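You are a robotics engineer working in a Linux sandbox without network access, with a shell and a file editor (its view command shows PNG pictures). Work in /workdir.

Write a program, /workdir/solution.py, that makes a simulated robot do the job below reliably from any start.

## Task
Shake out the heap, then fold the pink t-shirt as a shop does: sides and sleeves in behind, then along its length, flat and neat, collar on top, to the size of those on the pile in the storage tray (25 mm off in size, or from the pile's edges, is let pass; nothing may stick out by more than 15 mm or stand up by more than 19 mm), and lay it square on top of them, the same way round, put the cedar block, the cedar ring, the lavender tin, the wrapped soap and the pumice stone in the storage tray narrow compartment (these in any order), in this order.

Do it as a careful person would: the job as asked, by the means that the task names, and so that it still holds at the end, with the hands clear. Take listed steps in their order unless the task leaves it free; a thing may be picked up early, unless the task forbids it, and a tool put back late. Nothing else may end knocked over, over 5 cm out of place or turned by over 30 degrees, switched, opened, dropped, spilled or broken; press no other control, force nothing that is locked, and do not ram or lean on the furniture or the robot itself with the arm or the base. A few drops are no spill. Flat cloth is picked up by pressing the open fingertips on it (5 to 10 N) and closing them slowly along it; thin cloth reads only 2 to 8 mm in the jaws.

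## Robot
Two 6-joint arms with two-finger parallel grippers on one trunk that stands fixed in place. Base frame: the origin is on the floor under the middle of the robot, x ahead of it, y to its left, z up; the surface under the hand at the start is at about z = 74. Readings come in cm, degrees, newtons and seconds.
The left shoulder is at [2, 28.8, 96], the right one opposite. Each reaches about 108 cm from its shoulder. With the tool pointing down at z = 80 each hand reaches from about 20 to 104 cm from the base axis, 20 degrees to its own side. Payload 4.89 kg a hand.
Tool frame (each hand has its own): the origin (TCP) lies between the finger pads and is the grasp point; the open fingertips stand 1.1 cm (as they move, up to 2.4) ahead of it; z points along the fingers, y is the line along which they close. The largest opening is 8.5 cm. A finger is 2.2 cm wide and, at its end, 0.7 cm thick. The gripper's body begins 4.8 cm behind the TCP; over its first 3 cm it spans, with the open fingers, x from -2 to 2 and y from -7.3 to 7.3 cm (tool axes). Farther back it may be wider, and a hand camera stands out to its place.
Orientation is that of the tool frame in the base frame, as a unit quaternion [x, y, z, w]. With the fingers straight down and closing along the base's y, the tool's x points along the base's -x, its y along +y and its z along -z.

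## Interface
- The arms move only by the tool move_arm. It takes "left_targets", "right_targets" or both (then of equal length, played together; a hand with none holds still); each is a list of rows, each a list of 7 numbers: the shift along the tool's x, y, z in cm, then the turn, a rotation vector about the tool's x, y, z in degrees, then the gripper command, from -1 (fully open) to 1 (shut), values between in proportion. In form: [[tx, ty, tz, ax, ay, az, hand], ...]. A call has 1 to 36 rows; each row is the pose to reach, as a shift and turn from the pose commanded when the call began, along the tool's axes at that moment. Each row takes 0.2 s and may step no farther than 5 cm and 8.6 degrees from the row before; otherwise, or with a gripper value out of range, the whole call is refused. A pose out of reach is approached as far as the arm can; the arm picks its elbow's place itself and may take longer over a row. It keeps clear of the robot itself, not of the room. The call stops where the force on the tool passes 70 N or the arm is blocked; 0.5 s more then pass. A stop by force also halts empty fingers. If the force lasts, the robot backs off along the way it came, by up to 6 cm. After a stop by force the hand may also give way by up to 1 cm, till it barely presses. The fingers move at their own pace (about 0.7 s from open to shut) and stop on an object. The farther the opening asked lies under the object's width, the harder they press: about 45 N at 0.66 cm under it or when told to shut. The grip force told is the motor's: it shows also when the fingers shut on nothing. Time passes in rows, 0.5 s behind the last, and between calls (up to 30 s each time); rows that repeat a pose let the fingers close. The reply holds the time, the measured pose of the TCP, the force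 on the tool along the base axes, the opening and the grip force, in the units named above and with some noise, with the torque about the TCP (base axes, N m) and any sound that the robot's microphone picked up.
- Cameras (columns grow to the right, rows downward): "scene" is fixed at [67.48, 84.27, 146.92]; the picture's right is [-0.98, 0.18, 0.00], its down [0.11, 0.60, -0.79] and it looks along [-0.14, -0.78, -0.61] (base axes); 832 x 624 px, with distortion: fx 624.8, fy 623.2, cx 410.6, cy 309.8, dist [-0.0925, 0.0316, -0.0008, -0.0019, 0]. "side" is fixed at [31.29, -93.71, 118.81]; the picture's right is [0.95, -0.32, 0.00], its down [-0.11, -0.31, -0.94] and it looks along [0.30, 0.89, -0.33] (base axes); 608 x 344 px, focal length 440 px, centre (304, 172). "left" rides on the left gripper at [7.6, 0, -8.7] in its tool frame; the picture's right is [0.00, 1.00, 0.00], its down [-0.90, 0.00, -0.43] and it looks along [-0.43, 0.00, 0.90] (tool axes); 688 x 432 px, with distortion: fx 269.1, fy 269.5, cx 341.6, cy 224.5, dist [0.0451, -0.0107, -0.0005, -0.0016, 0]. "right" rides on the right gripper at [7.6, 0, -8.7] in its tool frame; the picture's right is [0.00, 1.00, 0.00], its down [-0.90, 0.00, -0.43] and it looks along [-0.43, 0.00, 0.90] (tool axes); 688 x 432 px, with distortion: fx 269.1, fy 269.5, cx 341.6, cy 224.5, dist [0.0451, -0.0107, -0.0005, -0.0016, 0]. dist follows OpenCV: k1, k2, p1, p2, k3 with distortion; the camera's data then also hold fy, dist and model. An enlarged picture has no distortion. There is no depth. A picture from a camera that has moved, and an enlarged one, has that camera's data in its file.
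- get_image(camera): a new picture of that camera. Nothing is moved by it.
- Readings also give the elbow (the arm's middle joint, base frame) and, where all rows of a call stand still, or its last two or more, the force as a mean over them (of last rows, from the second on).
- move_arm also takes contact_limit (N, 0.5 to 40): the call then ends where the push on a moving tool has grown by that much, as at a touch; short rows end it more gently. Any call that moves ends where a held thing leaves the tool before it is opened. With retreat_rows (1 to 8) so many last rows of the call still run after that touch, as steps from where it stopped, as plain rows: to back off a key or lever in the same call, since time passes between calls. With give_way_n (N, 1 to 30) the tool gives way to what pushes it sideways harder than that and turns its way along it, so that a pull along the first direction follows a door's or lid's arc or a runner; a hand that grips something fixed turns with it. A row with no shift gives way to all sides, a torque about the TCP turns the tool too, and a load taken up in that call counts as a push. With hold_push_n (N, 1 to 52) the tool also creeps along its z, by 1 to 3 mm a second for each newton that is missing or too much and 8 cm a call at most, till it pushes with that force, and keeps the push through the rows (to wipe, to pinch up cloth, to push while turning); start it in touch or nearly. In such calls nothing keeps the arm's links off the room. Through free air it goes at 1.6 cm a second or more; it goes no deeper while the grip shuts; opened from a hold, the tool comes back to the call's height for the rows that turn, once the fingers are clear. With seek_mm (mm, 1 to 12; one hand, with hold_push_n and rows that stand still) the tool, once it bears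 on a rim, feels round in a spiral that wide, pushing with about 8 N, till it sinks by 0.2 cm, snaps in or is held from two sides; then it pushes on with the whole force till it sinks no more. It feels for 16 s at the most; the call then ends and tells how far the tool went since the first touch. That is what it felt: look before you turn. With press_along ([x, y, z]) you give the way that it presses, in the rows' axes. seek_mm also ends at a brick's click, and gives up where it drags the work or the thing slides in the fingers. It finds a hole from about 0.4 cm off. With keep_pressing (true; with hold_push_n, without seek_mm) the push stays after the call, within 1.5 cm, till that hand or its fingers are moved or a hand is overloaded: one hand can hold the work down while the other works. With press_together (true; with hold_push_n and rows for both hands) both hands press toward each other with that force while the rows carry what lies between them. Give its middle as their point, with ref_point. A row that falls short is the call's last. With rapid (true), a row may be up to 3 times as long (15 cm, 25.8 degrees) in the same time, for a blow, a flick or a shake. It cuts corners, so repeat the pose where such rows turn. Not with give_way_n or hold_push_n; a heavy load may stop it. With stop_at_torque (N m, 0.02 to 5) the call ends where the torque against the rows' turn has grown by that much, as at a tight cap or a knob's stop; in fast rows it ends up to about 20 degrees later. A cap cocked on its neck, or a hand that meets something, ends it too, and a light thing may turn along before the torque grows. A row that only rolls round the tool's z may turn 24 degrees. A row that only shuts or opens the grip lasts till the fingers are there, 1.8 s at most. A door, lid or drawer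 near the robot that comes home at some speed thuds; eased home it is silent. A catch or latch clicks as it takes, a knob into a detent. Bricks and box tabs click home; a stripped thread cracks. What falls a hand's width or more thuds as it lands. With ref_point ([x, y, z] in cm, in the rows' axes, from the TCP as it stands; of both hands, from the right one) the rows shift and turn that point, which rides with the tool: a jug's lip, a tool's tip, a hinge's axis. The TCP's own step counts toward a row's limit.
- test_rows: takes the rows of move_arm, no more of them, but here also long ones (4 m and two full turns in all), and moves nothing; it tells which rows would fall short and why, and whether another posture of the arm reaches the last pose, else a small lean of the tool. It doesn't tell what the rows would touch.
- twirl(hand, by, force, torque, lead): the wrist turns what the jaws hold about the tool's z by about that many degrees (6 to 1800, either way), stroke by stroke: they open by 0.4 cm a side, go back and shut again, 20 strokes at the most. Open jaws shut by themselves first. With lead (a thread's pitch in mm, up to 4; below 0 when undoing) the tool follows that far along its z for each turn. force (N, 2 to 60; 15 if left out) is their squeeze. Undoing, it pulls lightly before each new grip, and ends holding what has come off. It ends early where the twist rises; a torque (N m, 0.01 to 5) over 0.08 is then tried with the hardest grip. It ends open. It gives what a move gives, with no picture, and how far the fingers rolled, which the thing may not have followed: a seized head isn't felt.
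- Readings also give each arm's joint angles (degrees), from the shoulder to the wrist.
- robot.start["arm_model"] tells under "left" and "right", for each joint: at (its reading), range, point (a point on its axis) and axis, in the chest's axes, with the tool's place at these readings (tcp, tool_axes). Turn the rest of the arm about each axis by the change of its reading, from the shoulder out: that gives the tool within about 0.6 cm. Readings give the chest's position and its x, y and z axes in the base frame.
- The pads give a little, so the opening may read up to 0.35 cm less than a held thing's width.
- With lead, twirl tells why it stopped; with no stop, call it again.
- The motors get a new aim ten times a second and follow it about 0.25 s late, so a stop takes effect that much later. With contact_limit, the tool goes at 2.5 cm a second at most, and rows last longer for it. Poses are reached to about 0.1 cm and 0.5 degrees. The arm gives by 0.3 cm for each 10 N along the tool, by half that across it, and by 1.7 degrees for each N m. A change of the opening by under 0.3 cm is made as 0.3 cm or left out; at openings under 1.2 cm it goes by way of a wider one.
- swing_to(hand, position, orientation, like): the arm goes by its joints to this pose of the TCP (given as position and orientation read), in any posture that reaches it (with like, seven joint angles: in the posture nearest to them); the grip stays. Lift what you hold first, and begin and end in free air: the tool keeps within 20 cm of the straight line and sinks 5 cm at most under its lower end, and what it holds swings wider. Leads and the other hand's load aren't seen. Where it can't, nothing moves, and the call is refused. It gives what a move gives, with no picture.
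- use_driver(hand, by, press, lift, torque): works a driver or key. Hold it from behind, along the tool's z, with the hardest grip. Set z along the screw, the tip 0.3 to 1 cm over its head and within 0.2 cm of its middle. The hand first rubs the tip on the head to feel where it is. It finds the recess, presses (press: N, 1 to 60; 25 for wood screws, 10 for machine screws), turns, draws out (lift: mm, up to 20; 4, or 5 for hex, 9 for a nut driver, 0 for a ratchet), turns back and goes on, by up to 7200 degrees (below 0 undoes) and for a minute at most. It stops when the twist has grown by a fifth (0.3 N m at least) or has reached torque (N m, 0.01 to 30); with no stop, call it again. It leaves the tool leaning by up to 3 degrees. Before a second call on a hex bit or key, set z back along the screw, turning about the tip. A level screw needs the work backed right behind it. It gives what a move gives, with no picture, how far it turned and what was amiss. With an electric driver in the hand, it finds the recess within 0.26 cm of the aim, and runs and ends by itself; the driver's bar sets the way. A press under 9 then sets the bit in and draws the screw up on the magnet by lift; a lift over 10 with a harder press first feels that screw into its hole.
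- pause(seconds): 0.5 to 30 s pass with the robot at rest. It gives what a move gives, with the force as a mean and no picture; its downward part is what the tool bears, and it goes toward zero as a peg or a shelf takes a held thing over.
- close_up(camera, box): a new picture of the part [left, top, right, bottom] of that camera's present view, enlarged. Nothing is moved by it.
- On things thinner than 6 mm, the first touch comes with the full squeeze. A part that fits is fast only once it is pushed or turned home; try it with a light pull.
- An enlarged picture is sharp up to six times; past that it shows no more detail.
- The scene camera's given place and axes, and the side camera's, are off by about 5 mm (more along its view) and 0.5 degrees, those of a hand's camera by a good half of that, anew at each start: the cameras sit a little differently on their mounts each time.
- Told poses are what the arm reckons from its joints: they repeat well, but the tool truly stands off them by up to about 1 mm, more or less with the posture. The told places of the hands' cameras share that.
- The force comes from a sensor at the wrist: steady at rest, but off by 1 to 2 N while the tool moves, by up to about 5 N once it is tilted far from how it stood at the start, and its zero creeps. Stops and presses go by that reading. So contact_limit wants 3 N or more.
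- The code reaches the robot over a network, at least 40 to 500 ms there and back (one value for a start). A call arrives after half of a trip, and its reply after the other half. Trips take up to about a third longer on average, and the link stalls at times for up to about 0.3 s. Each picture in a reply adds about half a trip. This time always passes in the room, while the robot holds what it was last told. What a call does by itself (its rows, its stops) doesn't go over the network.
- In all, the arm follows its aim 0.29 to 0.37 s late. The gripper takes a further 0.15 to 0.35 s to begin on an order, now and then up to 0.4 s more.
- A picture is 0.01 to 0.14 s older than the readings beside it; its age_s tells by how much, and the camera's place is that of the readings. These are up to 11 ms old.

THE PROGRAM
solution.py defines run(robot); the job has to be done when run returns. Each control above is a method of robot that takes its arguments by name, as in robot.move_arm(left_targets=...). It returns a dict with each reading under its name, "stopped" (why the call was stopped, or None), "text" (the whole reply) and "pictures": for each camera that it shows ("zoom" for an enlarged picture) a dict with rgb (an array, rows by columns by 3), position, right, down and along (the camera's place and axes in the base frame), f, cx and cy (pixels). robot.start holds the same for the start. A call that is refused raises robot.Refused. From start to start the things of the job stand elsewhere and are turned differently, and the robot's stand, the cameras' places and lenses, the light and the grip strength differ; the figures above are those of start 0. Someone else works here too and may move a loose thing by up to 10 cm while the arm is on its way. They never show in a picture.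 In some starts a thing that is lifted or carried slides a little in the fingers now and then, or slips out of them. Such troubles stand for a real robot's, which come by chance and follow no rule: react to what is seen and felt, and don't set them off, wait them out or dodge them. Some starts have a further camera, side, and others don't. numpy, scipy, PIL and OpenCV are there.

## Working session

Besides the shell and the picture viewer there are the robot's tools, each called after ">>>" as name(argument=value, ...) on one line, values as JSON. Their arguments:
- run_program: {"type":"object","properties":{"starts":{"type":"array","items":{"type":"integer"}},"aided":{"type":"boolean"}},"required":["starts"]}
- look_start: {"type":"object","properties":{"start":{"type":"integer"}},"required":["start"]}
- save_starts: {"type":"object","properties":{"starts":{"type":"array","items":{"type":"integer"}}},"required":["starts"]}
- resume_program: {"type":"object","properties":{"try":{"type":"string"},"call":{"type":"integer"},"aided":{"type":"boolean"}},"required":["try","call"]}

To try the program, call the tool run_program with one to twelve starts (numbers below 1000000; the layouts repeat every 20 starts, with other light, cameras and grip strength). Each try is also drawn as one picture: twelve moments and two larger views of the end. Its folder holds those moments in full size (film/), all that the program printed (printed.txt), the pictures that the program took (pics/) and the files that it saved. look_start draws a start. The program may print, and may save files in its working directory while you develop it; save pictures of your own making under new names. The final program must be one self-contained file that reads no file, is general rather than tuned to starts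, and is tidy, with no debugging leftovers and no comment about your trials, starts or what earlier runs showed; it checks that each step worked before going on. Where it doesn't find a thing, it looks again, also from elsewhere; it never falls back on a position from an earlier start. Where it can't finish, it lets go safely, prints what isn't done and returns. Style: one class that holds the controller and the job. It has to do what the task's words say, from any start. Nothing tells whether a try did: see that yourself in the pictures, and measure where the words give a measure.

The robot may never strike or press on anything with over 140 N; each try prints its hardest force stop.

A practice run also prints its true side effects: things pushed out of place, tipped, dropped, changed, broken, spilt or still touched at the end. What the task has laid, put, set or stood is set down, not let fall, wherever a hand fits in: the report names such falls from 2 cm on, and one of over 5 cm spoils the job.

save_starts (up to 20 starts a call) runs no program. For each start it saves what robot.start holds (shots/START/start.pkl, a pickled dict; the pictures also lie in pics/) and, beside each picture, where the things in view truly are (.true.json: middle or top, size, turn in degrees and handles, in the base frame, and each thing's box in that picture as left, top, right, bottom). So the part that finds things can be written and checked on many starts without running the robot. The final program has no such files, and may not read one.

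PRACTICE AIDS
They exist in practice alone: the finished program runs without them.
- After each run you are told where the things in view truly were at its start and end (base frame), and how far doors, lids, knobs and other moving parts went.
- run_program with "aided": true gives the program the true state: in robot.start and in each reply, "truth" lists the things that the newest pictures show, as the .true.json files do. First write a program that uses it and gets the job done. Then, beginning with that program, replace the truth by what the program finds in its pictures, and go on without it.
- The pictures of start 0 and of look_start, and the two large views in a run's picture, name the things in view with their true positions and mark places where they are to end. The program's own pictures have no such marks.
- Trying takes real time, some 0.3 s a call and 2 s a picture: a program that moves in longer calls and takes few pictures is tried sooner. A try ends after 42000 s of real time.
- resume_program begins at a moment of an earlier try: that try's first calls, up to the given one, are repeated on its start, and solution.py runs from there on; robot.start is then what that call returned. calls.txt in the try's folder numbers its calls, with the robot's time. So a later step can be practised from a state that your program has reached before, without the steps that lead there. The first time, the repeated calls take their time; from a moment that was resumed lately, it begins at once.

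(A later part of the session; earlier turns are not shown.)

```bash
cd /workdir; sed -n 1,420p dev/main.py
```

```text
"""Shake out a t-shirt, fold it, lay it on the pile, and put five small things in the tray.

Lengths are in cm and angles in degrees, in the base frame. A place on the table is x, y, yaw. A hand's
pose is x, y, z of its shut fingertips, its yaw, and how far its fingers lean toward x and toward y.
A step that does not work raises RuntimeError.
"""
import cv2
import numpy as np
from scipy.ndimage import binary_fill_holes, map_coordinates
from scipy.optimize import minimize
from scipy.spatial.transform import Rotation

SIDE = {"left": 1, "right": -1}
OTHER = {"left": "right", "right": "left"}
INWARD = {"left": -90.0, "right": 90.0}  # the yaw at which a hand's camera looks toward the other hand
OPEN, SHUT = 8.5, 0.0
FINGERTIP = 2.5  # from the TCP to the shut fingertips
CAMERA = np.array([7.6, 0.0, -8.7 - FINGERTIP])  # from the fingertips to the hand's camera, in tool axes
SWIFT, STEADY, GENTLE = 8.0, 4.4, 1.5  # cm a row

TABLE = 74.0
TUB_SIZE, TUB_RIM = (23.2, 29.0), TABLE + 9.0
TRAY_SIZE, TRAY_RIM, TRAY_FLOOR = (41.0, 43.0), TABLE + 3.0, TABLE + 0.5
COMPARTMENT_SIZE, COMPARTMENT_OFFSET = (39.8, 7.8), 17.0
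PILE_TOP = TABLE + 4.4
BOARD_TOP = TABLE + 0.8
THINGS = {  # look, length, width, height
    "cedar block": ("cedar", 6.0, 3.0, 2.2),
    "wrapped soap": ("cream", 6.2, 4.0, 2.2),
    "pumice stone": ("speckled", 6.0, 3.8, 2.8),
    "cedar ring": ("cedar", 4.3, 4.3, 1.8),
    "lavender tin": ("purple", 4.8, 4.8, 2.4),
}
RING_WALL = 1.4

# One half of the flat shirt: from the hem toward the collar, and outward from the centre line.
HEM_CORNER, ARMPIT, SHOULDER, NAPE = (0.4, 23.5), (39.7, 23.8), (61.4, 21.0), (65.1, 0.0)
COLLAR = [NAPE, (65.4, 4.0), (66.7, 7.5), (65.1, 9.3)]
SLEEVE = [SHOULDER, (57.3, 28.4), (50.3, 36.0), (38.3, 28.8)]


class ShirtJob:
    """The controller of the two arms, and the job that they do."""

    tuck_lift, tuck_drag, tuck_lean, tuck_allowance = 21.0, -1.0, 30.0, -0.5
    ridge_opening = 5.0
    pile_lean = 0.0

    def __init__(self, robot):
        self.robot = robot
        self.readings = robot.start
        self.opening = {hand: OPEN for hand in SIDE}
        self.holding = set()
        self.near = self.far = self.left_edge = None
        self.tray = self.pile = self.pile_size = None
        self.tub = self.tub_home = None

    # ---------------------------------------------------------------- geometry

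    @staticmethod
    def heading(angle):
        return np.array([np.cos(np.radians(angle)), np.sin(np.radians(angle))])

    @staticmethod
    def bearing(vector):
        return float(np.degrees(np.arctan2(vector[1], vector[0])))

    @staticmethod
    def wrap(angle, period, around=0.0):
        return (angle - around + period / 2) % period - period / 2 + around

    def to_world(self, place, points):
        c, s = self.heading(place[2])
        return np.asarray(points, float) @ [[c, s], [-s, c]] + place[:2]

    def to_local(self, place, points):
        c, s = self.heading(place[2])
        return (np.asarray(points, float)[..., :2] - place[:2]) @ [[c, -s], [s, c]]

    @staticmethod
    def grid(xs, ys, cell=0.25):
        return np.stack(np.meshgrid(np.arange(*xs, cell), np.arange(*ys, cell), indexing="ij"), -1)

    def within(self, place, size, points, margin=0.0):
        return (np.abs(self.to_local(place, points)) < np.divide(size, 2) + margin).all(-1)

    @property
    def tray_edge(self):
        corners = [(TRAY_SIZE[0] / 2 * end, TRAY_SIZE[1] / 2) for end in (1, -1)]
        return self.to_world(self.tray, corners)[:, 1].max()

    @property
    def middle(self):
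        """The y of the middle of the free table between the tray and the left edge."""
        return (self.tray_edge + self.left_edge) / 2

    # ---------------------------------------------------------------- moving

    @staticmethod
    def axes(pose):
        """The tool's axes in a pose, as the columns of a matrix."""
        lean = Rotation.from_rotvec([pose[5], -pose[4], 0.0], degrees=True)
        return (lean * Rotation.from_euler("yz", [180.0, pose[3]], degrees=True)).as_matrix()

    def shortfall(self, hand, pose):
        """How far a pose lies beyond (above 0) or inside (below 0) the arm's easy reach, and the arm's heading."""
        fingers = self.axes(pose)[:, 2]
        wrist = pose[:3] - fingers * (24.2 + FINGERTIP) - [6.0, 42.0 * SIDE[hand], 96.0]
        radius = max(np.hypot(*wrist[:2]), 13.5)
        angle = np.arctan2(wrist[1], wrist[0]) + SIDE[hand] * np.arcsin(13.4 / radius)
        ahead = np.array([np.cos(angle), np.sin(angle), 0.0])
        link = np.cross(fingers, [-ahead[1], ahead[0], 0.0])
        joint = wrist - 10.0 * link / max(np.linalg.norm(link), 1e-6)
        out = joint @ ahead
        return max(np.hypot(out, joint[2]) - 79.5, 0.0) + min(out - 16.0, 0.0), ahead[:2]

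    def pose(self, hand, xy, z, yaw=None, lean=(0.0, 0.0), level=False):
        """Fingers down, or leaning by as much of lean as the arm allows, or leaning as it needs to get there.

        With level, that last lean keeps both fingertips at the same height."""
        for part in np.linspace(1, 0, 16):
            pose = np.array([xy[0], xy[1], z, INWARD[hand] if yaw is None else yaw, *(part * np.array(lean))])
            if self.shortfall(hand, pose)[0] >= 0:
                break
        while True:
            short, way = self.shortfall(hand, pose)
            if short == 0 or np.linalg.norm(pose[4:]) > (35 if level else 88):
                return pose
            if level:
                way = self.heading(pose[3]) * np.copysign(1.0, way @ self.heading(pose[3]))
            further = np.array([*pose[:4], *(pose[4:] + 1.5 * np.sign(short) * way)])
            if abs(self.shortfall(hand, further)[0]) >= abs(short):
                return pose
            pose = further

    def now(self, hand):
        _, jaws, fingers = Rotation.from_quat(self.readings[hand + "_orientation"]).as_matrix().T
        lean = self.heading(self.bearing(fingers)) * np.degrees(np.arccos(np.clip(-fingers[2], -1, 1)))
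        jaws = Rotation.from_rotvec([-lean[1], lean[0], 0.0], degrees=True).apply(jaws)
        yaw = self.wrap(self.bearing(jaws) - 90, 360, -20 * SIDE[hand])
        return np.array([*(self.readings[hand + "_position"] + FINGERTIP * fingers), yaw, *lean])

    @staticmethod
    def shifted(pose, shift):
        return pose + [*shift, 0.0, 0.0, 0.0]

    def raised(self, hand, by):
        now = self.now(hand)
        return self.pose(hand, now[:2], now[2] + by, now[3], now[4:])

    def width(self, hand):
        return self.readings[hand + "_gripper_width"]

    def move(self, *legs, may_stop=False, **options):
        """Go through legs. Each gives poses by hand, and may give openings ("open"), "pace" and least "rows"."""
        hands = [h for h in SIDE if any(h in leg or h in leg.get("open", ()) for leg in legs)]
        tracks = {hand: [np.append(self.now(hand), self.opening[hand])] for hand in hands}
        for leg in legs:
            pace, count, goals = leg.get("pace", STEADY), leg.get("rows", 1), {}
            for hand, track in tracks.items():
                goals[hand] = np.append(leg.get(hand, track[-1][:6]), leg.get("open", {}).get(hand, track[-1][6]))
                change = goals[hand] - track[-1]
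                count = max(count, np.linalg.norm(change[:3]) / pace, np.linalg.norm(change[3:6]) / max(1.9 * pace, 6))
            for hand, track in tracks.items():
                track.extend(np.linspace(track[-1], goals[hand], int(np.ceil(count)) + 1)[1:])
        total = len(tracks[hands[0]]) - 1
        for chunk in np.array_split(np.arange(1, total + 1), int(np.ceil(total / 36))):
            self.send({hand: np.array(track)[chunk] for hand, track in tracks.items()}, options)
            if any(self.width(hand) < 0.1 for hand in self.holding):
                raise RuntimeError("what the hand held has slipped out of its fingers")
            astray = max(np.linalg.norm((self.now(hand) - track[chunk[-1]][:6])[:3]) for hand, track in tracks.items())
            if self.readings["stopped"] or astray > 4:
                if may_stop:
                    return True
                raise RuntimeError(f"the arm was stopped ({self.readings['stopped'] or 'out of reach'})")
        return False

    def send(self, tracks, options):
        targets, rapid = {}, False
        for hand, track in tracks.items():
            poses = np.vstack([self.now(hand), track[:, :6]])
            axes = np.array([self.axes(pose) for pose in poses])
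            tcps = poses[:, :3] - FINGERTIP * axes[:, :, 2]
            shifts, turns = (tcps - tcps[0]) @ axes[0], Rotation.from_matrix(axes[0].T @ axes)
            rapid |= np.linalg.norm(np.diff(shifts, axis=0), axis=1).max() > 4.95
            rapid |= np.degrees((turns[:-1].inv() * turns[1:]).magnitude()).max() > 8.5
            grips = np.clip(1 - 2 * track[:, 6] / OPEN, -1, 1)
            targets[hand + "_targets"] = np.column_stack([shifts[1:], turns[1:].as_rotvec(degrees=True), grips]).tolist()
            self.opening[hand] = track[-1, 6]
        if rapid:
            options = dict(options, rapid=True)
        try:
            self.readings = self.robot.move_arm(**targets, **options)
        except self.robot.Refused as refusal:
            raise RuntimeError(f"a move was refused ({refusal})") from refusal

    def travel(self, **poses):
        """Take empty hands through free air, opening them on the way."""
        self.move({**poses, "pace": SWIFT, "open": {hand: OPEN for hand in poses}}, {})

    def rest(self, hand):
        """A pose on the hand's own side, clear of the work."""
        return self.pose(hand, (48.0, self.middle + 45.0 * SIDE[hand]), TABLE + 42)

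    # ---------------------------------------------------------------- seeing

    def camera_over(self, hand, xy, height, yaw=None, back=0.0):
        """The pose that puts the hand's camera over xy, or as near as it gets, the fingers leaning back."""
        yaw = INWARD[hand] if yaw is None else yaw
        view = np.array([xy[0], xy[1], TABLE + height, yaw, *(-back * self.heading(yaw))])
        for _ in range(30):
            pose = self.shifted(view, -self.axes(view) @ CAMERA)
            short, way = self.shortfall(hand, pose)
            if short == 0:
                break
            view += np.sign(short) * np.array([*(-0.5 * way), 0.0, 0.0, *way])
        return pose

    @staticmethod
    def develop(picture):
        """Add each pixel's redness, blueness and brightness, with the colour cast taken out by the table's wood."""
        picture = {key: np.asarray(value) for key, value in picture.items() if value is not None}
        red, green, blue = cv2.split(np.log(cv2.GaussianBlur(picture["rgb"].astype("f4"), (0, 0), 0.8) + 3))
        redness, blueness = red - green, blue - green
        wood = (blueness < -0.2) & (redness > 0.08) & (redness < 0.42)
        if wood.mean() > 0.03:
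            redness -= np.median(redness[wood]) - 0.24
        return dict(picture, tones=cv2.merge([redness, blueness, green]))

    def photo(self, hand):
        return self.develop(self.robot.get_image(camera=hand)["pictures"][hand])

    def enlarged(self, hand, picture, points, z):
        """A closer picture of the part of this one that shows these points."""
        u, v, _ = self.project(picture, np.asarray(points), z)
        rows, columns = picture["rgb"].shape[:2]
        box = np.clip([u.min(), v.min(), u.max(), v.max()], 0, [columns, rows, columns, rows])
        if min(box[2:] - box[:2]) < 20:
            return picture
        return self.develop(self.robot.close_up(camera=hand, box=[int(edge) for edge in box])["pictures"]["zoom"])

    @staticmethod
    def project(picture, points, z):
        """Pixels of points at height z, and which of them are in view and not behind the open fingers."""
        rays = np.concatenate([points, np.broadcast_to(z, points.shape[:-1])[..., None]], -1) - picture["position"]
        depth = np.maximum(rays @ picture["along"], 1e-3)
        x, y = np.clip(rays @ picture["right"] / depth, -2, 2), np.clip(rays @ picture["down"] / depth, -2, 2)
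        clear = (y < 0.11) | ((np.abs(x) < 0.31) & (y < 0.57))
        if "dist" in picture:
            k1, k2, p1, p2, k3 = picture["dist"]
            r = x * x + y * y
            scale = 1 + r * (k1 + r * (k2 + r * k3))
            x, y = (x * scale + 2 * p1 * x * y + p2 * (r + 2 * x * x),
                    y * scale + 2 * p2 * x * y + p1 * (r + 2 * y * y))
        u, v = picture["cx"] + picture["f"] * x, picture["cy"] + picture.get("fy", picture["f"]) * y
        rows, columns = picture["rgb"].shape[:2]
        return u.astype("f4"), v.astype("f4"), clear & (u >= 0) & (v >= 0) & (u <= columns - 1) & (v <= rows - 1)

    def tones(self, pictures, points, z):
        """The colours at a grid of points, each from the nearest camera that sees it; NaN where none does."""
        tones = np.full(points.shape[:2] + (3,), np.nan, "f4")
        nearest = np.full(points.shape[:2], np.inf)
        for picture in pictures:
            u, v, seen = self.project(picture, points, z)
            distance = np.linalg.norm(points - picture["position"][:2], axis=-1)
            better = seen & (distance < nearest)
            tones[better] = cv2.remap(picture["tones"], u, v, cv2.INTER_LINEAR)[better]
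            nearest[better] = distance[better]
        return tones

    @staticmethod
    def coloured(tones, colour):
        red, blue, light = np.moveaxis(tones, -1, 0)
        return {
            "wood": (blue < -0.17) & (red > 0.1) & (red < 0.45) & (light > 3.6),
            "pale": (np.abs(red - 0.03) < 0.14) & (blue > -0.17) & (blue < 0.1) & (light > 4.2),
            "pink": (red > 0.16) & (blue > -0.05) & (blue < 0.9 * red) & (red - 2 * blue < 0.7) & (light > 3.2),
            "pinkish": (blue > -0.11) & (blue < 0.3) & (light > 3.2) & ((red > 0.1) | (light > 5.42)),
            "slate": (np.abs(red) < 0.15) & (blue > 0.03) & (light < 4.8),
        }[colour]

    @staticmethod
    def likeness(tones, look):
        """How much each point looks like one of the small things, from 0 to 1."""
        def ramp(value, none, full):
            return np.nan_to_num(np.clip((value - none) / (full - none), 0, 1))

        red, blue, light = np.moveaxis(tones, -1, 0)
        if look == "cedar":
            return ramp(red, 0.31, 0.42) * ramp(blue, 0.0, -0.1)
        if look == "purple":
            return ramp(blue, 0.2, 0.33) * ramp(red, 0.0, 0.06)
        if look == "cream":
            brightest = np.percentile(np.nan_to_num(light), 99.5)
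            return ramp(blue, -0.04, -0.12) * ramp(red, 0.2, 0.13) * ramp(light - brightest, -0.55, -0.25)
        grain = np.sqrt(np.maximum(cv2.cornerMinEigenVal(np.nan_to_num(light, nan=4.5), 5), 0))
        return ramp(grain, 0.06, 0.12) * ramp(np.abs(red), 0.22, 0.12)

    @staticmethod
    def patches(mask, smooth=3, close=3):
        """The connected parts of a mask, largest first, without specks or holes."""
        mask = binary_fill_holes(cv2.morphologyEx(mask.astype("u1"), cv2.MORPH_CLOSE, np.ones((close, close), "u1")))
        round_brush = cv2.getStructuringElement(cv2.MORPH_ELLIPSE, (smooth, smooth))
        mask = cv2.morphologyEx(mask.astype("u1"), cv2.MORPH_OPEN, round_brush)
        _, labels, stats, _ = cv2.connectedComponentsWithStats(mask)
        return [labels == 1 + i for i in np.argsort(-stats[1:, cv2.CC_STAT_AREA])[:12]]

    def box_around(self, points, around=0.0):
        """The place and size of the smallest rectangle round points, its yaw within 45 degrees of around."""
        centre, size, angle = cv2.minAreaRect(points.astype("f4"))
        yaw = self.wrap(angle, 90, around)
        return np.array([*centre, yaw]), np.array(size[::-1] if round((yaw - angle) / 90) % 2 else size)

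    def long_edges(self, place, cloth):
        """Stations along a folded shirt, short of its ends, and at each its two edges across it."""
        local = self.to_local(place, cloth)
        stations = np.arange(local[:, 0].min() + 3, local[:, 0].max() - 7, 2.0)
        slices = [local[np.abs(local[:, 0] - station) < 0.5, 1] for station in stations]
        if len(stations) < 8 or min(map(len, slices)) == 0:
            raise RuntimeError("the folded shirt has lost its shape")
        return stations, {-1: np.array([s.min() for s in slices]), 1: np.array([s.max() for s in slices])}

    def measure_fold(self, guess, cloth):
        """The place of the middle of a folded shirt, its yaw as that of guess, and its length and width."""
        stations, edges = self.long_edges(guess, cloth)
        slope, offset = np.polyfit(stations, (edges[1] + edges[-1]) / 2, 1)
        place = np.array([*self.to_world(guess, (0, offset)), guess[2] + np.degrees(np.arctan(slope))])
        along = self.to_local(place, cloth)[:, 0]
        place[:2] = self.to_world(place, ((along.min() + along.max()) / 2, 0))
        return place, np.array([np.ptp(along), np.median(edges[1] - edges[-1])])

    @staticmethod
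    def outline(*lines):
        """Points on and beside lines that have the inside on their left, each with its distance outside."""
        marks = []
        for line in lines:
            for start, end in zip(np.array(line[:-1]), np.array(line[1:])):
                length = np.linalg.norm(end - start)
                outward = np.array([end[1] - start[1], start[0] - end[0]]) / length
                count = max(1, round(length / 2.5))
                for part in (np.arange(count) + 0.5) / count:
                    marks += [(*(start + (end - start) * part + outward * off), off) for off in (-1.0, 0.0, 1.0)]
        return np.array(marks)

    def fit(self, mask, points, outline, guess, shift, turn):
        """The place near guess where an outline lies best on the mask's edge, and each mark's miss there."""
        origin, cell = points[0, 0], points[1, 0, 0] - points[0, 0, 0]
        outside, inside = (cv2.distanceTransform(m.astype("u1"), cv2.DIST_L2, 5) for m in (~mask, mask))
        distance = np.where(mask, 0.5 - inside, outside - 0.5) * cell

        def misses(place, offsets=0.0, order=1):
            cells = (self.to_world(place, outline[:, :2]) + offsets - origin) / cell
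            return map_coordinates(distance, np.moveaxis(cells, -1, 0), order=order, mode="nearest") - outline[:, 2]

        steps = np.linspace(-shift, shift, 2 * int(np.ceil(shift / 1.5)) + 1)
        offsets = np.stack(np.meshgrid(steps, steps), -1).reshape(-1, 1, 2)
        trials = []
        for yaw in guess[2] + np.linspace(-turn, turn, 2 * int(np.ceil(turn / 4)) + 1):
            costs = np.minimum(np.abs(misses(np.array([*guess[:2], yaw]), offsets, 0)), 3.0).mean(1)
            trials.append((costs.min(), *(guess[:2] + offsets[costs.argmin(), 0]), yaw))
        start = np.array(min(trials)[1:])
        simplex = start + np.vstack([np.zeros(3), np.diag([1.0, 1.0, 2.0])])
        best = minimize(lambda place: np.minimum(np.abs(misses(place)), 1.5).mean(), start, method="Nelder-Mead",
                        options={"initial_simplex": simplex, "xatol": 0.03, "fatol": 1e-3}).x
        return best, misses(best)

    @staticmethod
    def corners(size):
        return np.array([(-1, -1), (1, -1), (1, 1), (-1, 1), (-1, -1)]) * size / 2

    def relief(self, pictures, points, levels, window):
        """Heights from two pictures: at each point the level where they agree best, and how well they do."""
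        scores = []
        for z in levels:
            first, second = (self.tones([picture], points, z)[..., 2] for picture in pictures)
            both = np.isfinite(first + second)
            first, second = (np.where(both, view, 4.5) for view in (first, second))
            first, second = (view - cv2.GaussianBlur(view, (0, 0), window / 2) for view in (first, second))
            common, one, two = (cv2.GaussianBlur(product, (0, 0), window / 2)
                                for product in (first * second, first * first, second * second))
            scores.append(both * common / np.sqrt(one * two + 1e-10))
        return np.asarray(levels)[np.argmax(scores, 0)], np.max(scores, 0)

    # ---------------------------------------------------------------- the table, the tray and the tub

    def survey(self):
        """Find the table's edges, the pile with its tray, and the tub."""
        points, pictures = self.grid((5, 125), (-100, 85), 0.5), []
        for left, right, x in ((52, -42, 55), (32, -56, 55), (60, -28, 62)):
            self.travel(left=self.pose("left", (x, left), TABLE + 56), right=self.pose("right", (x, right), TABLE + 56))
            pictures += [self.photo(hand) for hand in SIDE]
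            if len(pictures) > 2 and self.read_survey(pictures, points):
                self.find_tray()
                return
        raise RuntimeError("the table and the pile in its tray are not found")

    def read_survey(self, pictures, points):
        tops = self.patches(self.coloured(self.tones(pictures, points, TABLE), "wood"), smooth=5, close=1)
        if not tops:
            return False
        top = points[tops[0]]
        self.near, self.far = np.percentile(top[top[:, 1] > 0, 0], [0.3, 99.7])
        self.left_edge = np.percentile(top[:, 1], 99.9)
        over_table = (points[..., 0] > self.near) & (points[..., 0] < self.far) & (points[..., 1] < self.left_edge)
        for patch in self.patches(self.coloured(self.tones(pictures, points, PILE_TOP), "pink") & over_table):
            place, size = self.box_around(points[patch])
            if 800 < size.prod() < 1500 and patch.sum() * 0.25 > 0.83 * size.prod():
                self.pile = place
                break
        else:
            return False
        beside_tray = over_table & (points[..., 1] > self.pile[1] + 38)
        pale = self.patches(self.coloured(self.tones(pictures, points, TUB_RIM), "pale") & beside_tray, smooth=15)
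        if pale and pale[0].sum() * 0.25 > 0.5 * np.prod(TUB_SIZE):
            self.tub = np.array([*points[pale[0]].mean(0), 90.0])
        return True

    def top_shirt(self, picture, points, z):
        """The mask of the uppermost shirt in the tray, without the pink shadows round it."""
        tones = self.tones([picture], points, z)
```

```bash
cd /workdir; sed -n 420,760p dev/main.py
```

```text
        tones = self.tones([picture], points, z)
        inner = self.within(self.pile, (20, 16), points) & self.coloured(tones, "pink")
        if not inner.any():
            return None
        red, _, light = np.median(tones[inner], 0)
        same = (tones[..., 2] > light - 0.6) & self.coloured(tones, "pinkish")
        same &= (tones[..., 0] > 0.65 * red) | ((tones[..., 2] > light) & (tones[..., 0] > 0.35 * red))
        return next((patch for patch in self.patches(same) if patch[inner].mean() > 0.8), None)

    def find_tray(self):
        """Measure the pile and the tray from above."""
        for height in (56, 62, 50):
            self.travel(right=self.camera_over("right", self.pile[:2] + [0, 2], height, back=9.5))
            picture = self.photo("right")
            points = self.grid(self.pile[0] + np.array([-36, 36]), self.pile[1] + np.array([-32, 40]), 0.2)
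            top = self.top_shirt(picture, points, PILE_TOP - 1)
            if top is None:
                continue
            self.pile, self.pile_size = self.measure_fold(self.pile, points[top])
            tones = self.tones([picture], points, TRAY_RIM)
            guess = np.array([*self.to_world(self.pile, (0, 4.3)), self.pile[2]])
            not_wood = self.coloured(tones, "pale") | self.within(guess, TRAY_SIZE, points, -3.5)
            rim = self.outline(self.corners(TRAY_SIZE))
            tray, misses = self.fit(self.patches(not_wood, smooth=1)[0], points, rim, guess, 4, 4)
            if np.mean(np.abs(misses) < 0.8) > 0.5 and abs(picture["position"][:2] - self.pile[:2]).max() < 6:
                self.tray = tray
                return
        raise RuntimeError("the storage tray is not found")

    def find_tub(self):
        for height in (50, 58, 44):
            self.travel(left=self.camera_over("left", (min(self.tub[0] - 6, 70.0), self.tub[1]), height, 0.0, back=5))
            if self.read_tub(self.photo("left")):
                return
        raise RuntimeError("the clothes tub is not found")

    def read_tub(self, picture):
        """Fit the outline that the tub's rim and foot make together, where it stands out against the table."""
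        eye = picture["position"]
        shrink = (eye[2] - TUB_RIM) / (eye[2] - TABLE)

        def on_table(spots, margin):
            x, y = np.moveaxis(eye[:2] + (spots - eye[:2]) / shrink, -1, 0)
            seen = self.project(picture, spots, TUB_RIM)[2]
            return seen & (x < self.far - margin) & (y < self.left_edge - margin) & (y > self.tray_edge + 2 + margin)

        points = self.grid(self.tub[0] + np.array([-34, 34]), self.tub[1] + np.array([-34, 34]))
        pale = self.coloured(self.tones([picture], points, TUB_RIM), "pale") & on_table(points, -1.0)
        for patch in self.patches(pale, smooth=15)[:1]:
            fits = []
            for yaw in range(0, 180, 30):
                tub = np.array([*points[patch].mean(0), yaw])
                for shift, turn in ((6, 16), (1.5, 4)):
                    rim = self.to_world(tub, self.corners(TUB_SIZE))
                    both = self.to_local(tub, np.vstack([rim, eye[:2] + (rim - eye[:2]) * shrink]))
                    hull = cv2.convexHull(both.astype("f4"))[:, 0]
                    marks = self.outline([*hull, hull[0]])
                    marks = marks[on_table(self.to_world(tub, marks[:, :2]), 0.5)]
                    if len(marks) == 0:
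                        return False
                    tub, misses = self.fit(patch, points, marks, tub, shift, turn)
                fits.append((np.sum(np.abs(misses) < 0.7) - np.sum(np.abs(misses) > 0.7), *tub))
            self.tub = np.array(max(fits)[1:])
            return max(fits)[0] > 25
        return False

    def move_tub(self, goal):
        """Carry the tub to a place by the middle of a long side of its rim, just clear of the table."""
        rim = (TUB_SIZE[0] / 2 - 0.2, 0.0)
        for _ in range(4):
            self.find_tub()
            if np.linalg.norm(self.tub[:2] - goal[:2]) < 2.0 and abs(self.wrap(self.tub[2] - goal[2], 180)) < 6:
                return
            start = np.array([*self.tub[:2], self.wrap(self.tub[2], 180, 125)])
            end = np.array([*goal[:2], self.wrap(goal[2], 180, 125)])

            def at(place, z):
                return self.pose("left", self.to_world(place, rim), z, place[2] - 90, level=True)

            grasp = TUB_RIM - 5.0
            self.move({"left": at(start, TUB_RIM + 6), "open": {"left": 5.0}, "pace": SWIFT}, {"left": at(start, TUB_RIM + 1)})
            try:
                self.move({"left": at(start, grasp)}, contact_limit=12)
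                self.move({"open": {"left": SHUT}})
                self.holding.add("left")
                self.move({"left": at(start, grasp + 2.5), "pace": 1.0}, {"left": at(end, grasp + 2.5), "pace": 2.5},
                          {"left": at(end, grasp + 0.1), "pace": 0.6})
                self.tub = end
            except RuntimeError as trouble:
                print("moving the tub:", trouble)
            self.holding.clear()
            self.move({"open": {"left": 5.0}}, {"left": self.raised("left", 14), "pace": 3.0}, may_stop=True)
        raise RuntimeError("the clothes tub could not be moved")

    def clear_tub(self, side):
        """Stand the tub along the far edge of the table, on the side where the shirt's hem is to lie."""
        if self.tub is None:
            return
        if self.tub_home is None:
            self.find_tub()
            self.tub_home = self.tub.copy()
        self.move_tub(np.array([self.far - TUB_SIZE[0] / 2 - 0.5, self.middle + 9.5 * side, 180.0]))

    # ---------------------------------------------------------------- handling cloth

    def cloth_in(self, pictures, z=TABLE + 0.4):
        """The shirt's mask over the free table, and the grid that it lies on."""
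        points = self.grid((self.near - 8, self.far), (self.tray_edge - 14, self.left_edge + 8))
        tones = self.tones(pictures, points, z)
        free = (points[..., 0] > self.near + 0.5) & (points[..., 1] < self.left_edge - 0.5)
        free &= ~self.within(self.tray, TRAY_SIZE, points, 2.0)
        if self.tub is not None:
            free &= ~self.within(self.tub, TUB_SIZE, points, 7.0)
        pink = self.coloured(tones, "pink") & ~self.within(self.pile, self.pile_size, points, 4.0)
        for patch in self.patches(pink | (self.coloured(tones, "pinkish") & free), smooth=5):
            if pink[patch].mean() > 0.3 and patch.sum() > 500:
                return patch, points
        return None, points

    def view_cloth(self):
        """Look down on the free table with both hands; gives the shirt's mask, its grid and the pictures."""
        for x, height in ((self.near + 30, 54), (self.near + 22, 60), (self.near + 40, 50)):
            self.travel(**{hand: self.camera_over(hand, (x, self.middle + 27 * SIDE[hand]), height) for hand in SIDE})
            pictures = {hand: self.photo(hand) for hand in SIDE}
            mask, points = self.cloth_in(pictures.values())
            if mask is not None:
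                return mask, points, pictures
        raise RuntimeError("the shirt is not found on the table")

    def inset(self, mask, points, spot, margin=2.2):
        """The point nearest to spot that lies well on the cloth, with room for a hand."""
        good = cv2.distanceTransform(mask.astype("u1"), cv2.DIST_L2, 5) * 0.25 > margin
        good &= (points[..., 0] > self.near + 3) & (points[..., 1] < self.left_edge - 2)
        good &= ~self.within(self.tray, TRAY_SIZE, points, 4.0)
        if self.tub is not None:
            good &= ~self.within(self.tub, TUB_SIZE, points, 6.5)
        if not good.any():
            raise RuntimeError("there is no room to pinch the shirt")
        return points[good][np.linalg.norm(points[good] - spot, axis=1).argmin()]

    def touch(self, hand, xy, yaw, z=TABLE):
        return self.pose(hand, xy, z, yaw, level=True)

    def pinch(self, poses, opening):
        """Press the open fingertips on the cloth and shut them along it."""
        def above(height):
            return {hand: self.pose(hand, pose[:2], pose[2] + height, pose[3], pose[4:], level=True)
                    for hand, pose in poses.items()}

        def gape(width):
            return {"open": dict.fromkeys(poses, width)}

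        self.move({**above(11), **gape(opening), "pace": SWIFT}, above(2.5), {**above(0.5), "pace": 1.0})
        along = {hand: self.shifted(self.now(hand), 0.5 * self.axes(pose)[:, 0]) for hand, pose in poses.items()}
        self.move({}, {**along, **gape(1.3), "rows": 5}, gape(SHUT), hold_push_n=7)
        self.holding |= set(poses)
        if any(self.width(hand) < 0.1 for hand in poses):
            raise RuntimeError("the fingers did not catch the cloth")

    def pinch_line(self, ends, opening):
        """Pinch two spots, shutting the fingers across the line between them; gives spots and yaws by hand."""
        spots = dict(zip(("right", "left"), sorted(ends, key=lambda spot: spot[1])))
        yaw = self.bearing(spots["left"] - spots["right"])
        yaws = {"left": yaw - 180, "right": yaw}
        self.pinch({hand: self.touch(hand, spots[hand], yaws[hand]) for hand in SIDE}, opening)
        return spots, yaws

    def release(self, hands, opening=4.0):
        """Open the fingers and draw them back off the cloth."""
        self.holding -= set(hands)
        back = {hand: self.shifted(self.now(hand), -5 * self.axes(self.now(hand))[:, 2]) for hand in hands}
        up = {hand: self.pose(hand, pose[:2], max(pose[2], TABLE + 18), pose[3], pose[4:])
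              for hand, pose in back.items()}
        self.move({"open": dict.fromkeys(hands, opening)}, {**back, "pace": 2.5}, up)

    def let_go(self):
        """After a trouble: set down what is still held, over the free table, and lift the hands."""
        held = [hand for hand in self.holding if self.width(hand) >= 0.1]
        self.holding.clear()
        legs = [{hand: self.raised(hand, max(0.0, TABLE + 25 - self.now(hand)[2])) for hand in SIDE}]
        if held:
            spots = {hand: (self.near + 28, self.middle + 16 * SIDE[hand] * (len(held) - 1)) for hand in held}
            legs.append({hand: self.pose(hand, spots[hand], TABLE + 60) if hand in held else self.rest(hand)
                         for hand in SIDE})
            legs.append({hand: self.pose(hand, spots[hand], TABLE + 12) for hand in held})
        self.move(*legs, may_stop=True)
        if held:
            self.release(held, OPEN)

    def shake(self, poses):
        """Legs that shake what hangs from these poses."""
        low = {hand: self.shifted(pose, (0, 0, -9)) for hand, pose in poses.items()}
        return [{**pose, "pace": 10.0} for pose in (low, poses, low, poses)] + [{"rows": 2}]

    @staticmethod
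    def tip_of(cloth, remoteness):
        """The spot to pinch just inside the most remote tip of the cloth, and the way that this tip points."""
        tip = cloth[remoteness > remoteness.max() - 0.4].mean(0)
        way = tip - cloth[np.linalg.norm(cloth - tip, axis=1) < 7].mean(0)
        way /= max(np.linalg.norm(way), 1e-6)
        return tip - 2.8 * way, way

    # ---------------------------------------------------------------- shaking out

    def grab_heap(self, centre):
        """Take the top fold of the heap; gives the hand that has it."""
        hand = "left" if centre[1] > self.middle - 25 else "right"
        pictures = []
        for side in (-4.5, 4.5):
            self.travel(**{hand: self.camera_over(hand, centre + [side, 3 * SIDE[hand]], 48, back=9.5),
                           OTHER[hand]: self.rest(OTHER[hand])})
            pictures.append(self.photo(hand))
        top, height = self.heap_top(pictures, centre)
        if height < TABLE + 5.5:
            self.pinch({hand: self.touch(hand, top, INWARD[hand], max(TABLE, height - 1.5))}, 6.0)
            return hand
        self.move({hand: self.pose(hand, top, height + 4), "open": {hand: 5.0}, "pace": SWIFT},
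                  {hand: self.pose(hand, top, height - 4.5), "pace": 3.0}, {"open": {hand: SHUT}})
        self.holding.add(hand)
        return hand

    def grab_corner(self, mask, points):
        """Take the corner that stands out farthest from a shirt that lies spread; gives the hand that has it."""
        cloth = points[mask]
        spot, way = self.tip_of(cloth, np.linalg.norm(cloth - cloth.mean(0), axis=1))
        spot = self.inset(mask, points, spot, 1.2)
        hand = "left" if spot[1] > self.middle - 10 else "right"
        self.travel(**{OTHER[hand]: self.rest(OTHER[hand])})
        self.pinch({hand: self.touch(hand, spot, self.yaw_along(hand, way))}, 6.0)
        return hand

    def yaw_along(self, hand, way):
        return INWARD[hand] + np.clip(self.wrap(self.bearing(way) - INWARD[hand], 180), -50, 50)

    def heap_top(self, pictures, centre):
        points = self.grid(centre[0] + np.array([-14, 14]), centre[1] + np.array([-14, 14]))
        heights, scores = self.relief(pictures, points, np.arange(TABLE, TABLE + 20, 0.5), 6)
        sure = (scores > 0.6) & ~self.within(self.pile, self.pile_size, points, 2.0)
        cloth = np.all([self.coloured(self.tones([picture], points, heights), "pinkish") for picture in pictures], 0)
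        if self.tub is not None:
            cloth &= ~self.within(self.tub, TUB_SIZE, points, 2.0)
        heights = cv2.medianBlur((4 * (heights - TABLE) * (sure & cloth)).astype("u1"), 15) / 4
        merit = cv2.GaussianBlur(heights + 3.0 * cloth, (0, 0), 8)
        best = np.unravel_index(merit.argmax(), merit.shape)
        if not cloth[best]:
            raise RuntimeError("the top of the heap is not found")
        return points[best], TABLE + heights[best]

    def take_lowest(self, hand, first=False):
        """Let the shirt hang from a hand, trail its lowest tip out on the table, and pinch that with the other.

        The first time it is shaken, and it hangs shorter, as it is held by its middle."""
        other, side = OTHER[hand], SIDE[hand]
        x, y = max(self.near + 24, 46), self.middle + 2 - (20 if first else 6) * side
        high = {hand: self.pose(hand, (x, y), TABLE + 80)}
        self.holding.discard(other)
        self.move({"open": {other: OPEN}, hand: self.raised(hand, 3), "rows": 2},
                  {hand: self.raised(hand, 22), other: self.rest(other), "pace": 6.0},
                  {**high, "pace": 7.0}, *(self.shake(high) if first else [{"rows": 3}]))
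        self.move({hand: self.pose(hand, (x, y + 22 * side), TABLE + 48), "pace": 6.0},
                  {hand: self.pose(hand, (x, y + 46 * side), TABLE + 16),
                   other: self.camera_over(other, (x, y - 6 * side), 48), "pace": 6.0}, {})
        mask, points = self.cloth_in([self.photo(other)])
        if mask is None:
            raise RuntimeError("the shirt's lowest tip is not found")
        cloth, held = points[mask], self.now(hand)[:2]
        cloth = cloth[(held[1] - cloth[:, 1]) * side > 3]
        if len(cloth) < 100:
            raise RuntimeError("the shirt did not trail out on the table")
        spot, way = self.tip_of(cloth, np.linalg.norm(cloth - held, axis=1))
        self.pinch({other: self.touch(other, self.inset(mask, points, spot, 1.2), self.yaw_along(other, way))}, 6.0)
        return other

    def both_at(self, x, ys, height, lean=0.0):
        return {hand: self.pose(hand, (x, ys[hand]), TABLE + height, lean=(lean, 0.0)) for hand in SIDE}

    def stretch(self, most):
        """Draw the hands apart until the cloth between them is taut; gives how far apart to carry it."""
        self.move({**{hand: self.shifted(self.now(hand), (0, most / 2 * SIDE[hand], 0)) for hand in SIDE},
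                   "pace": 0.5}, contact_limit=3.5, may_stop=True)
        return self.now("left")[1] - self.now("right")[1] - 1.0

    def lay_diagonal(self):
        """Hold the shirt out between a hem corner and the opposite sleeve, and lay it down away from the robot."""
        start, end = max(self.near - 1, 21), self.near + 48
        ys = {hand: self.middle + 30 * SIDE[hand] for hand in SIDE}
        self.move({hand: self.raised(hand, 10) for hand in SIDE}, {**self.both_at(start + 12, ys, 52), "pace": 6.0})
        span = min(self.stretch(16), self.left_edge - self.tray_edge - 7)
        ys = {hand: self.middle + 1 + span / 2 * SIDE[hand] for hand in SIDE}
        high = self.both_at(start + 12, ys, 58)
        self.move(high, *self.shake(high), self.both_at(start, ys, 48), self.both_at(start + 3, ys, 40),
                  self.both_at(end - 6, ys, 6), {**self.both_at(end, ys, 1.5), "pace": 3.0})
        self.release(SIDE)

    def hang(self, hem, shoulder, x, height):
        """Lift the shirt by a spot on its hem and one on a shoulder, to hang at x; gives each hand's y."""
        spots, yaws = self.pinch_line([hem, shoulder], self.ridge_opening)
        raised = {hand: self.pose(hand, spots[hand], TABLE + 22, yaws[hand]) for hand in SIDE}
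        self.move({**raised, "pace": 6.0},
                  {**self.both_at(x, self.lane(hem, shoulder, np.linalg.norm(hem - shoulder)), height), "pace": 6.0})

    def lane(self, hem, shoulder, span):
        """Each hand's y that brings the shirt to lie midway between the tray and the table's edge."""
        hem_hand = "left" if hem[1] > shoulder[1] else "right"
        middle = self.middle + 2.0 * SIDE[hem_hand] + 0.5
        return {hand: middle + span / 2 * SIDE[hand] for hand in SIDE}

    def lay_flat(self, hem, shoulder):
        """Let the shirt hang from one side, and lay it down toward the robot."""
        end = max(self.near + 5, 26)
        self.hang(hem, shoulder, end + 50, 68)
        ys = self.lane(hem, shoulder, self.stretch(6))
        self.move(self.both_at(end + 57, ys, 64), {"rows": 2}, self.both_at(end + 52, ys, 47),
                  self.both_at(end + 29, ys, 26), self.both_at(end + 6, ys, 6),
                  {**self.both_at(end, ys, 1.5), "pace": 3.0})
        self.release(SIDE)

    def fit_part(self, mask, points, line, side, anchor, guess, shift, turn):
        """Fit a part of the shirt's outline, mirrored where side is -1, whose point anchor lies near guess.

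        Gives the place of the shirt as this part tells it (the middle of its hem), and the mean miss."""
        line = (np.array(line) - anchor) * (1, side)
        place, misses = self.fit(mask, points, self.outline(line[::side]), np.array(guess), shift, turn)
        place[:2] = self.to_world(place, np.multiply(anchor, (-1, -side)))
        return place, np.minimum(np.abs(misses), 3).mean()

    def match_diagonal(self, mask, points):
        """If the shirt lies folded on its diagonal: the spots to pinch at its hem corner and its free shoulder."""
        cloth, matches = points[mask], []
        for side in (1, -1):
            guess = (np.percentile(cloth[:, 0], 1), cloth[:, 1].mean(), 138.0 * side)
            place, miss = self.fit_part(mask, points, COLLAR + SLEEVE, side, SHOULDER, guess, 18, 28)
            hem, _ = self.tip_of(cloth, -side * cloth[:, 1])
            astray = np.linalg.norm(hem - self.to_world(place, np.multiply(HEM_CORNER, (1, side))))
            matches.append((miss + 0.06 * max(astray - 8, 0), side, place, hem, miss, astray))
        miss, side, place, hem, *self.debug = min(matches, key=lambda match: match[0])
        self.debug += [place, side]
        if miss > 0.8 or len(cloth) / 16 < 1600:
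            return None
        shoulder = self.to_world(place, (SHOULDER[0] - 2.0, (SHOULDER[1] - 1.0) * side))
        return self.inset(mask, points, hem, 1.2), self.inset(mask, points, shoulder)
```

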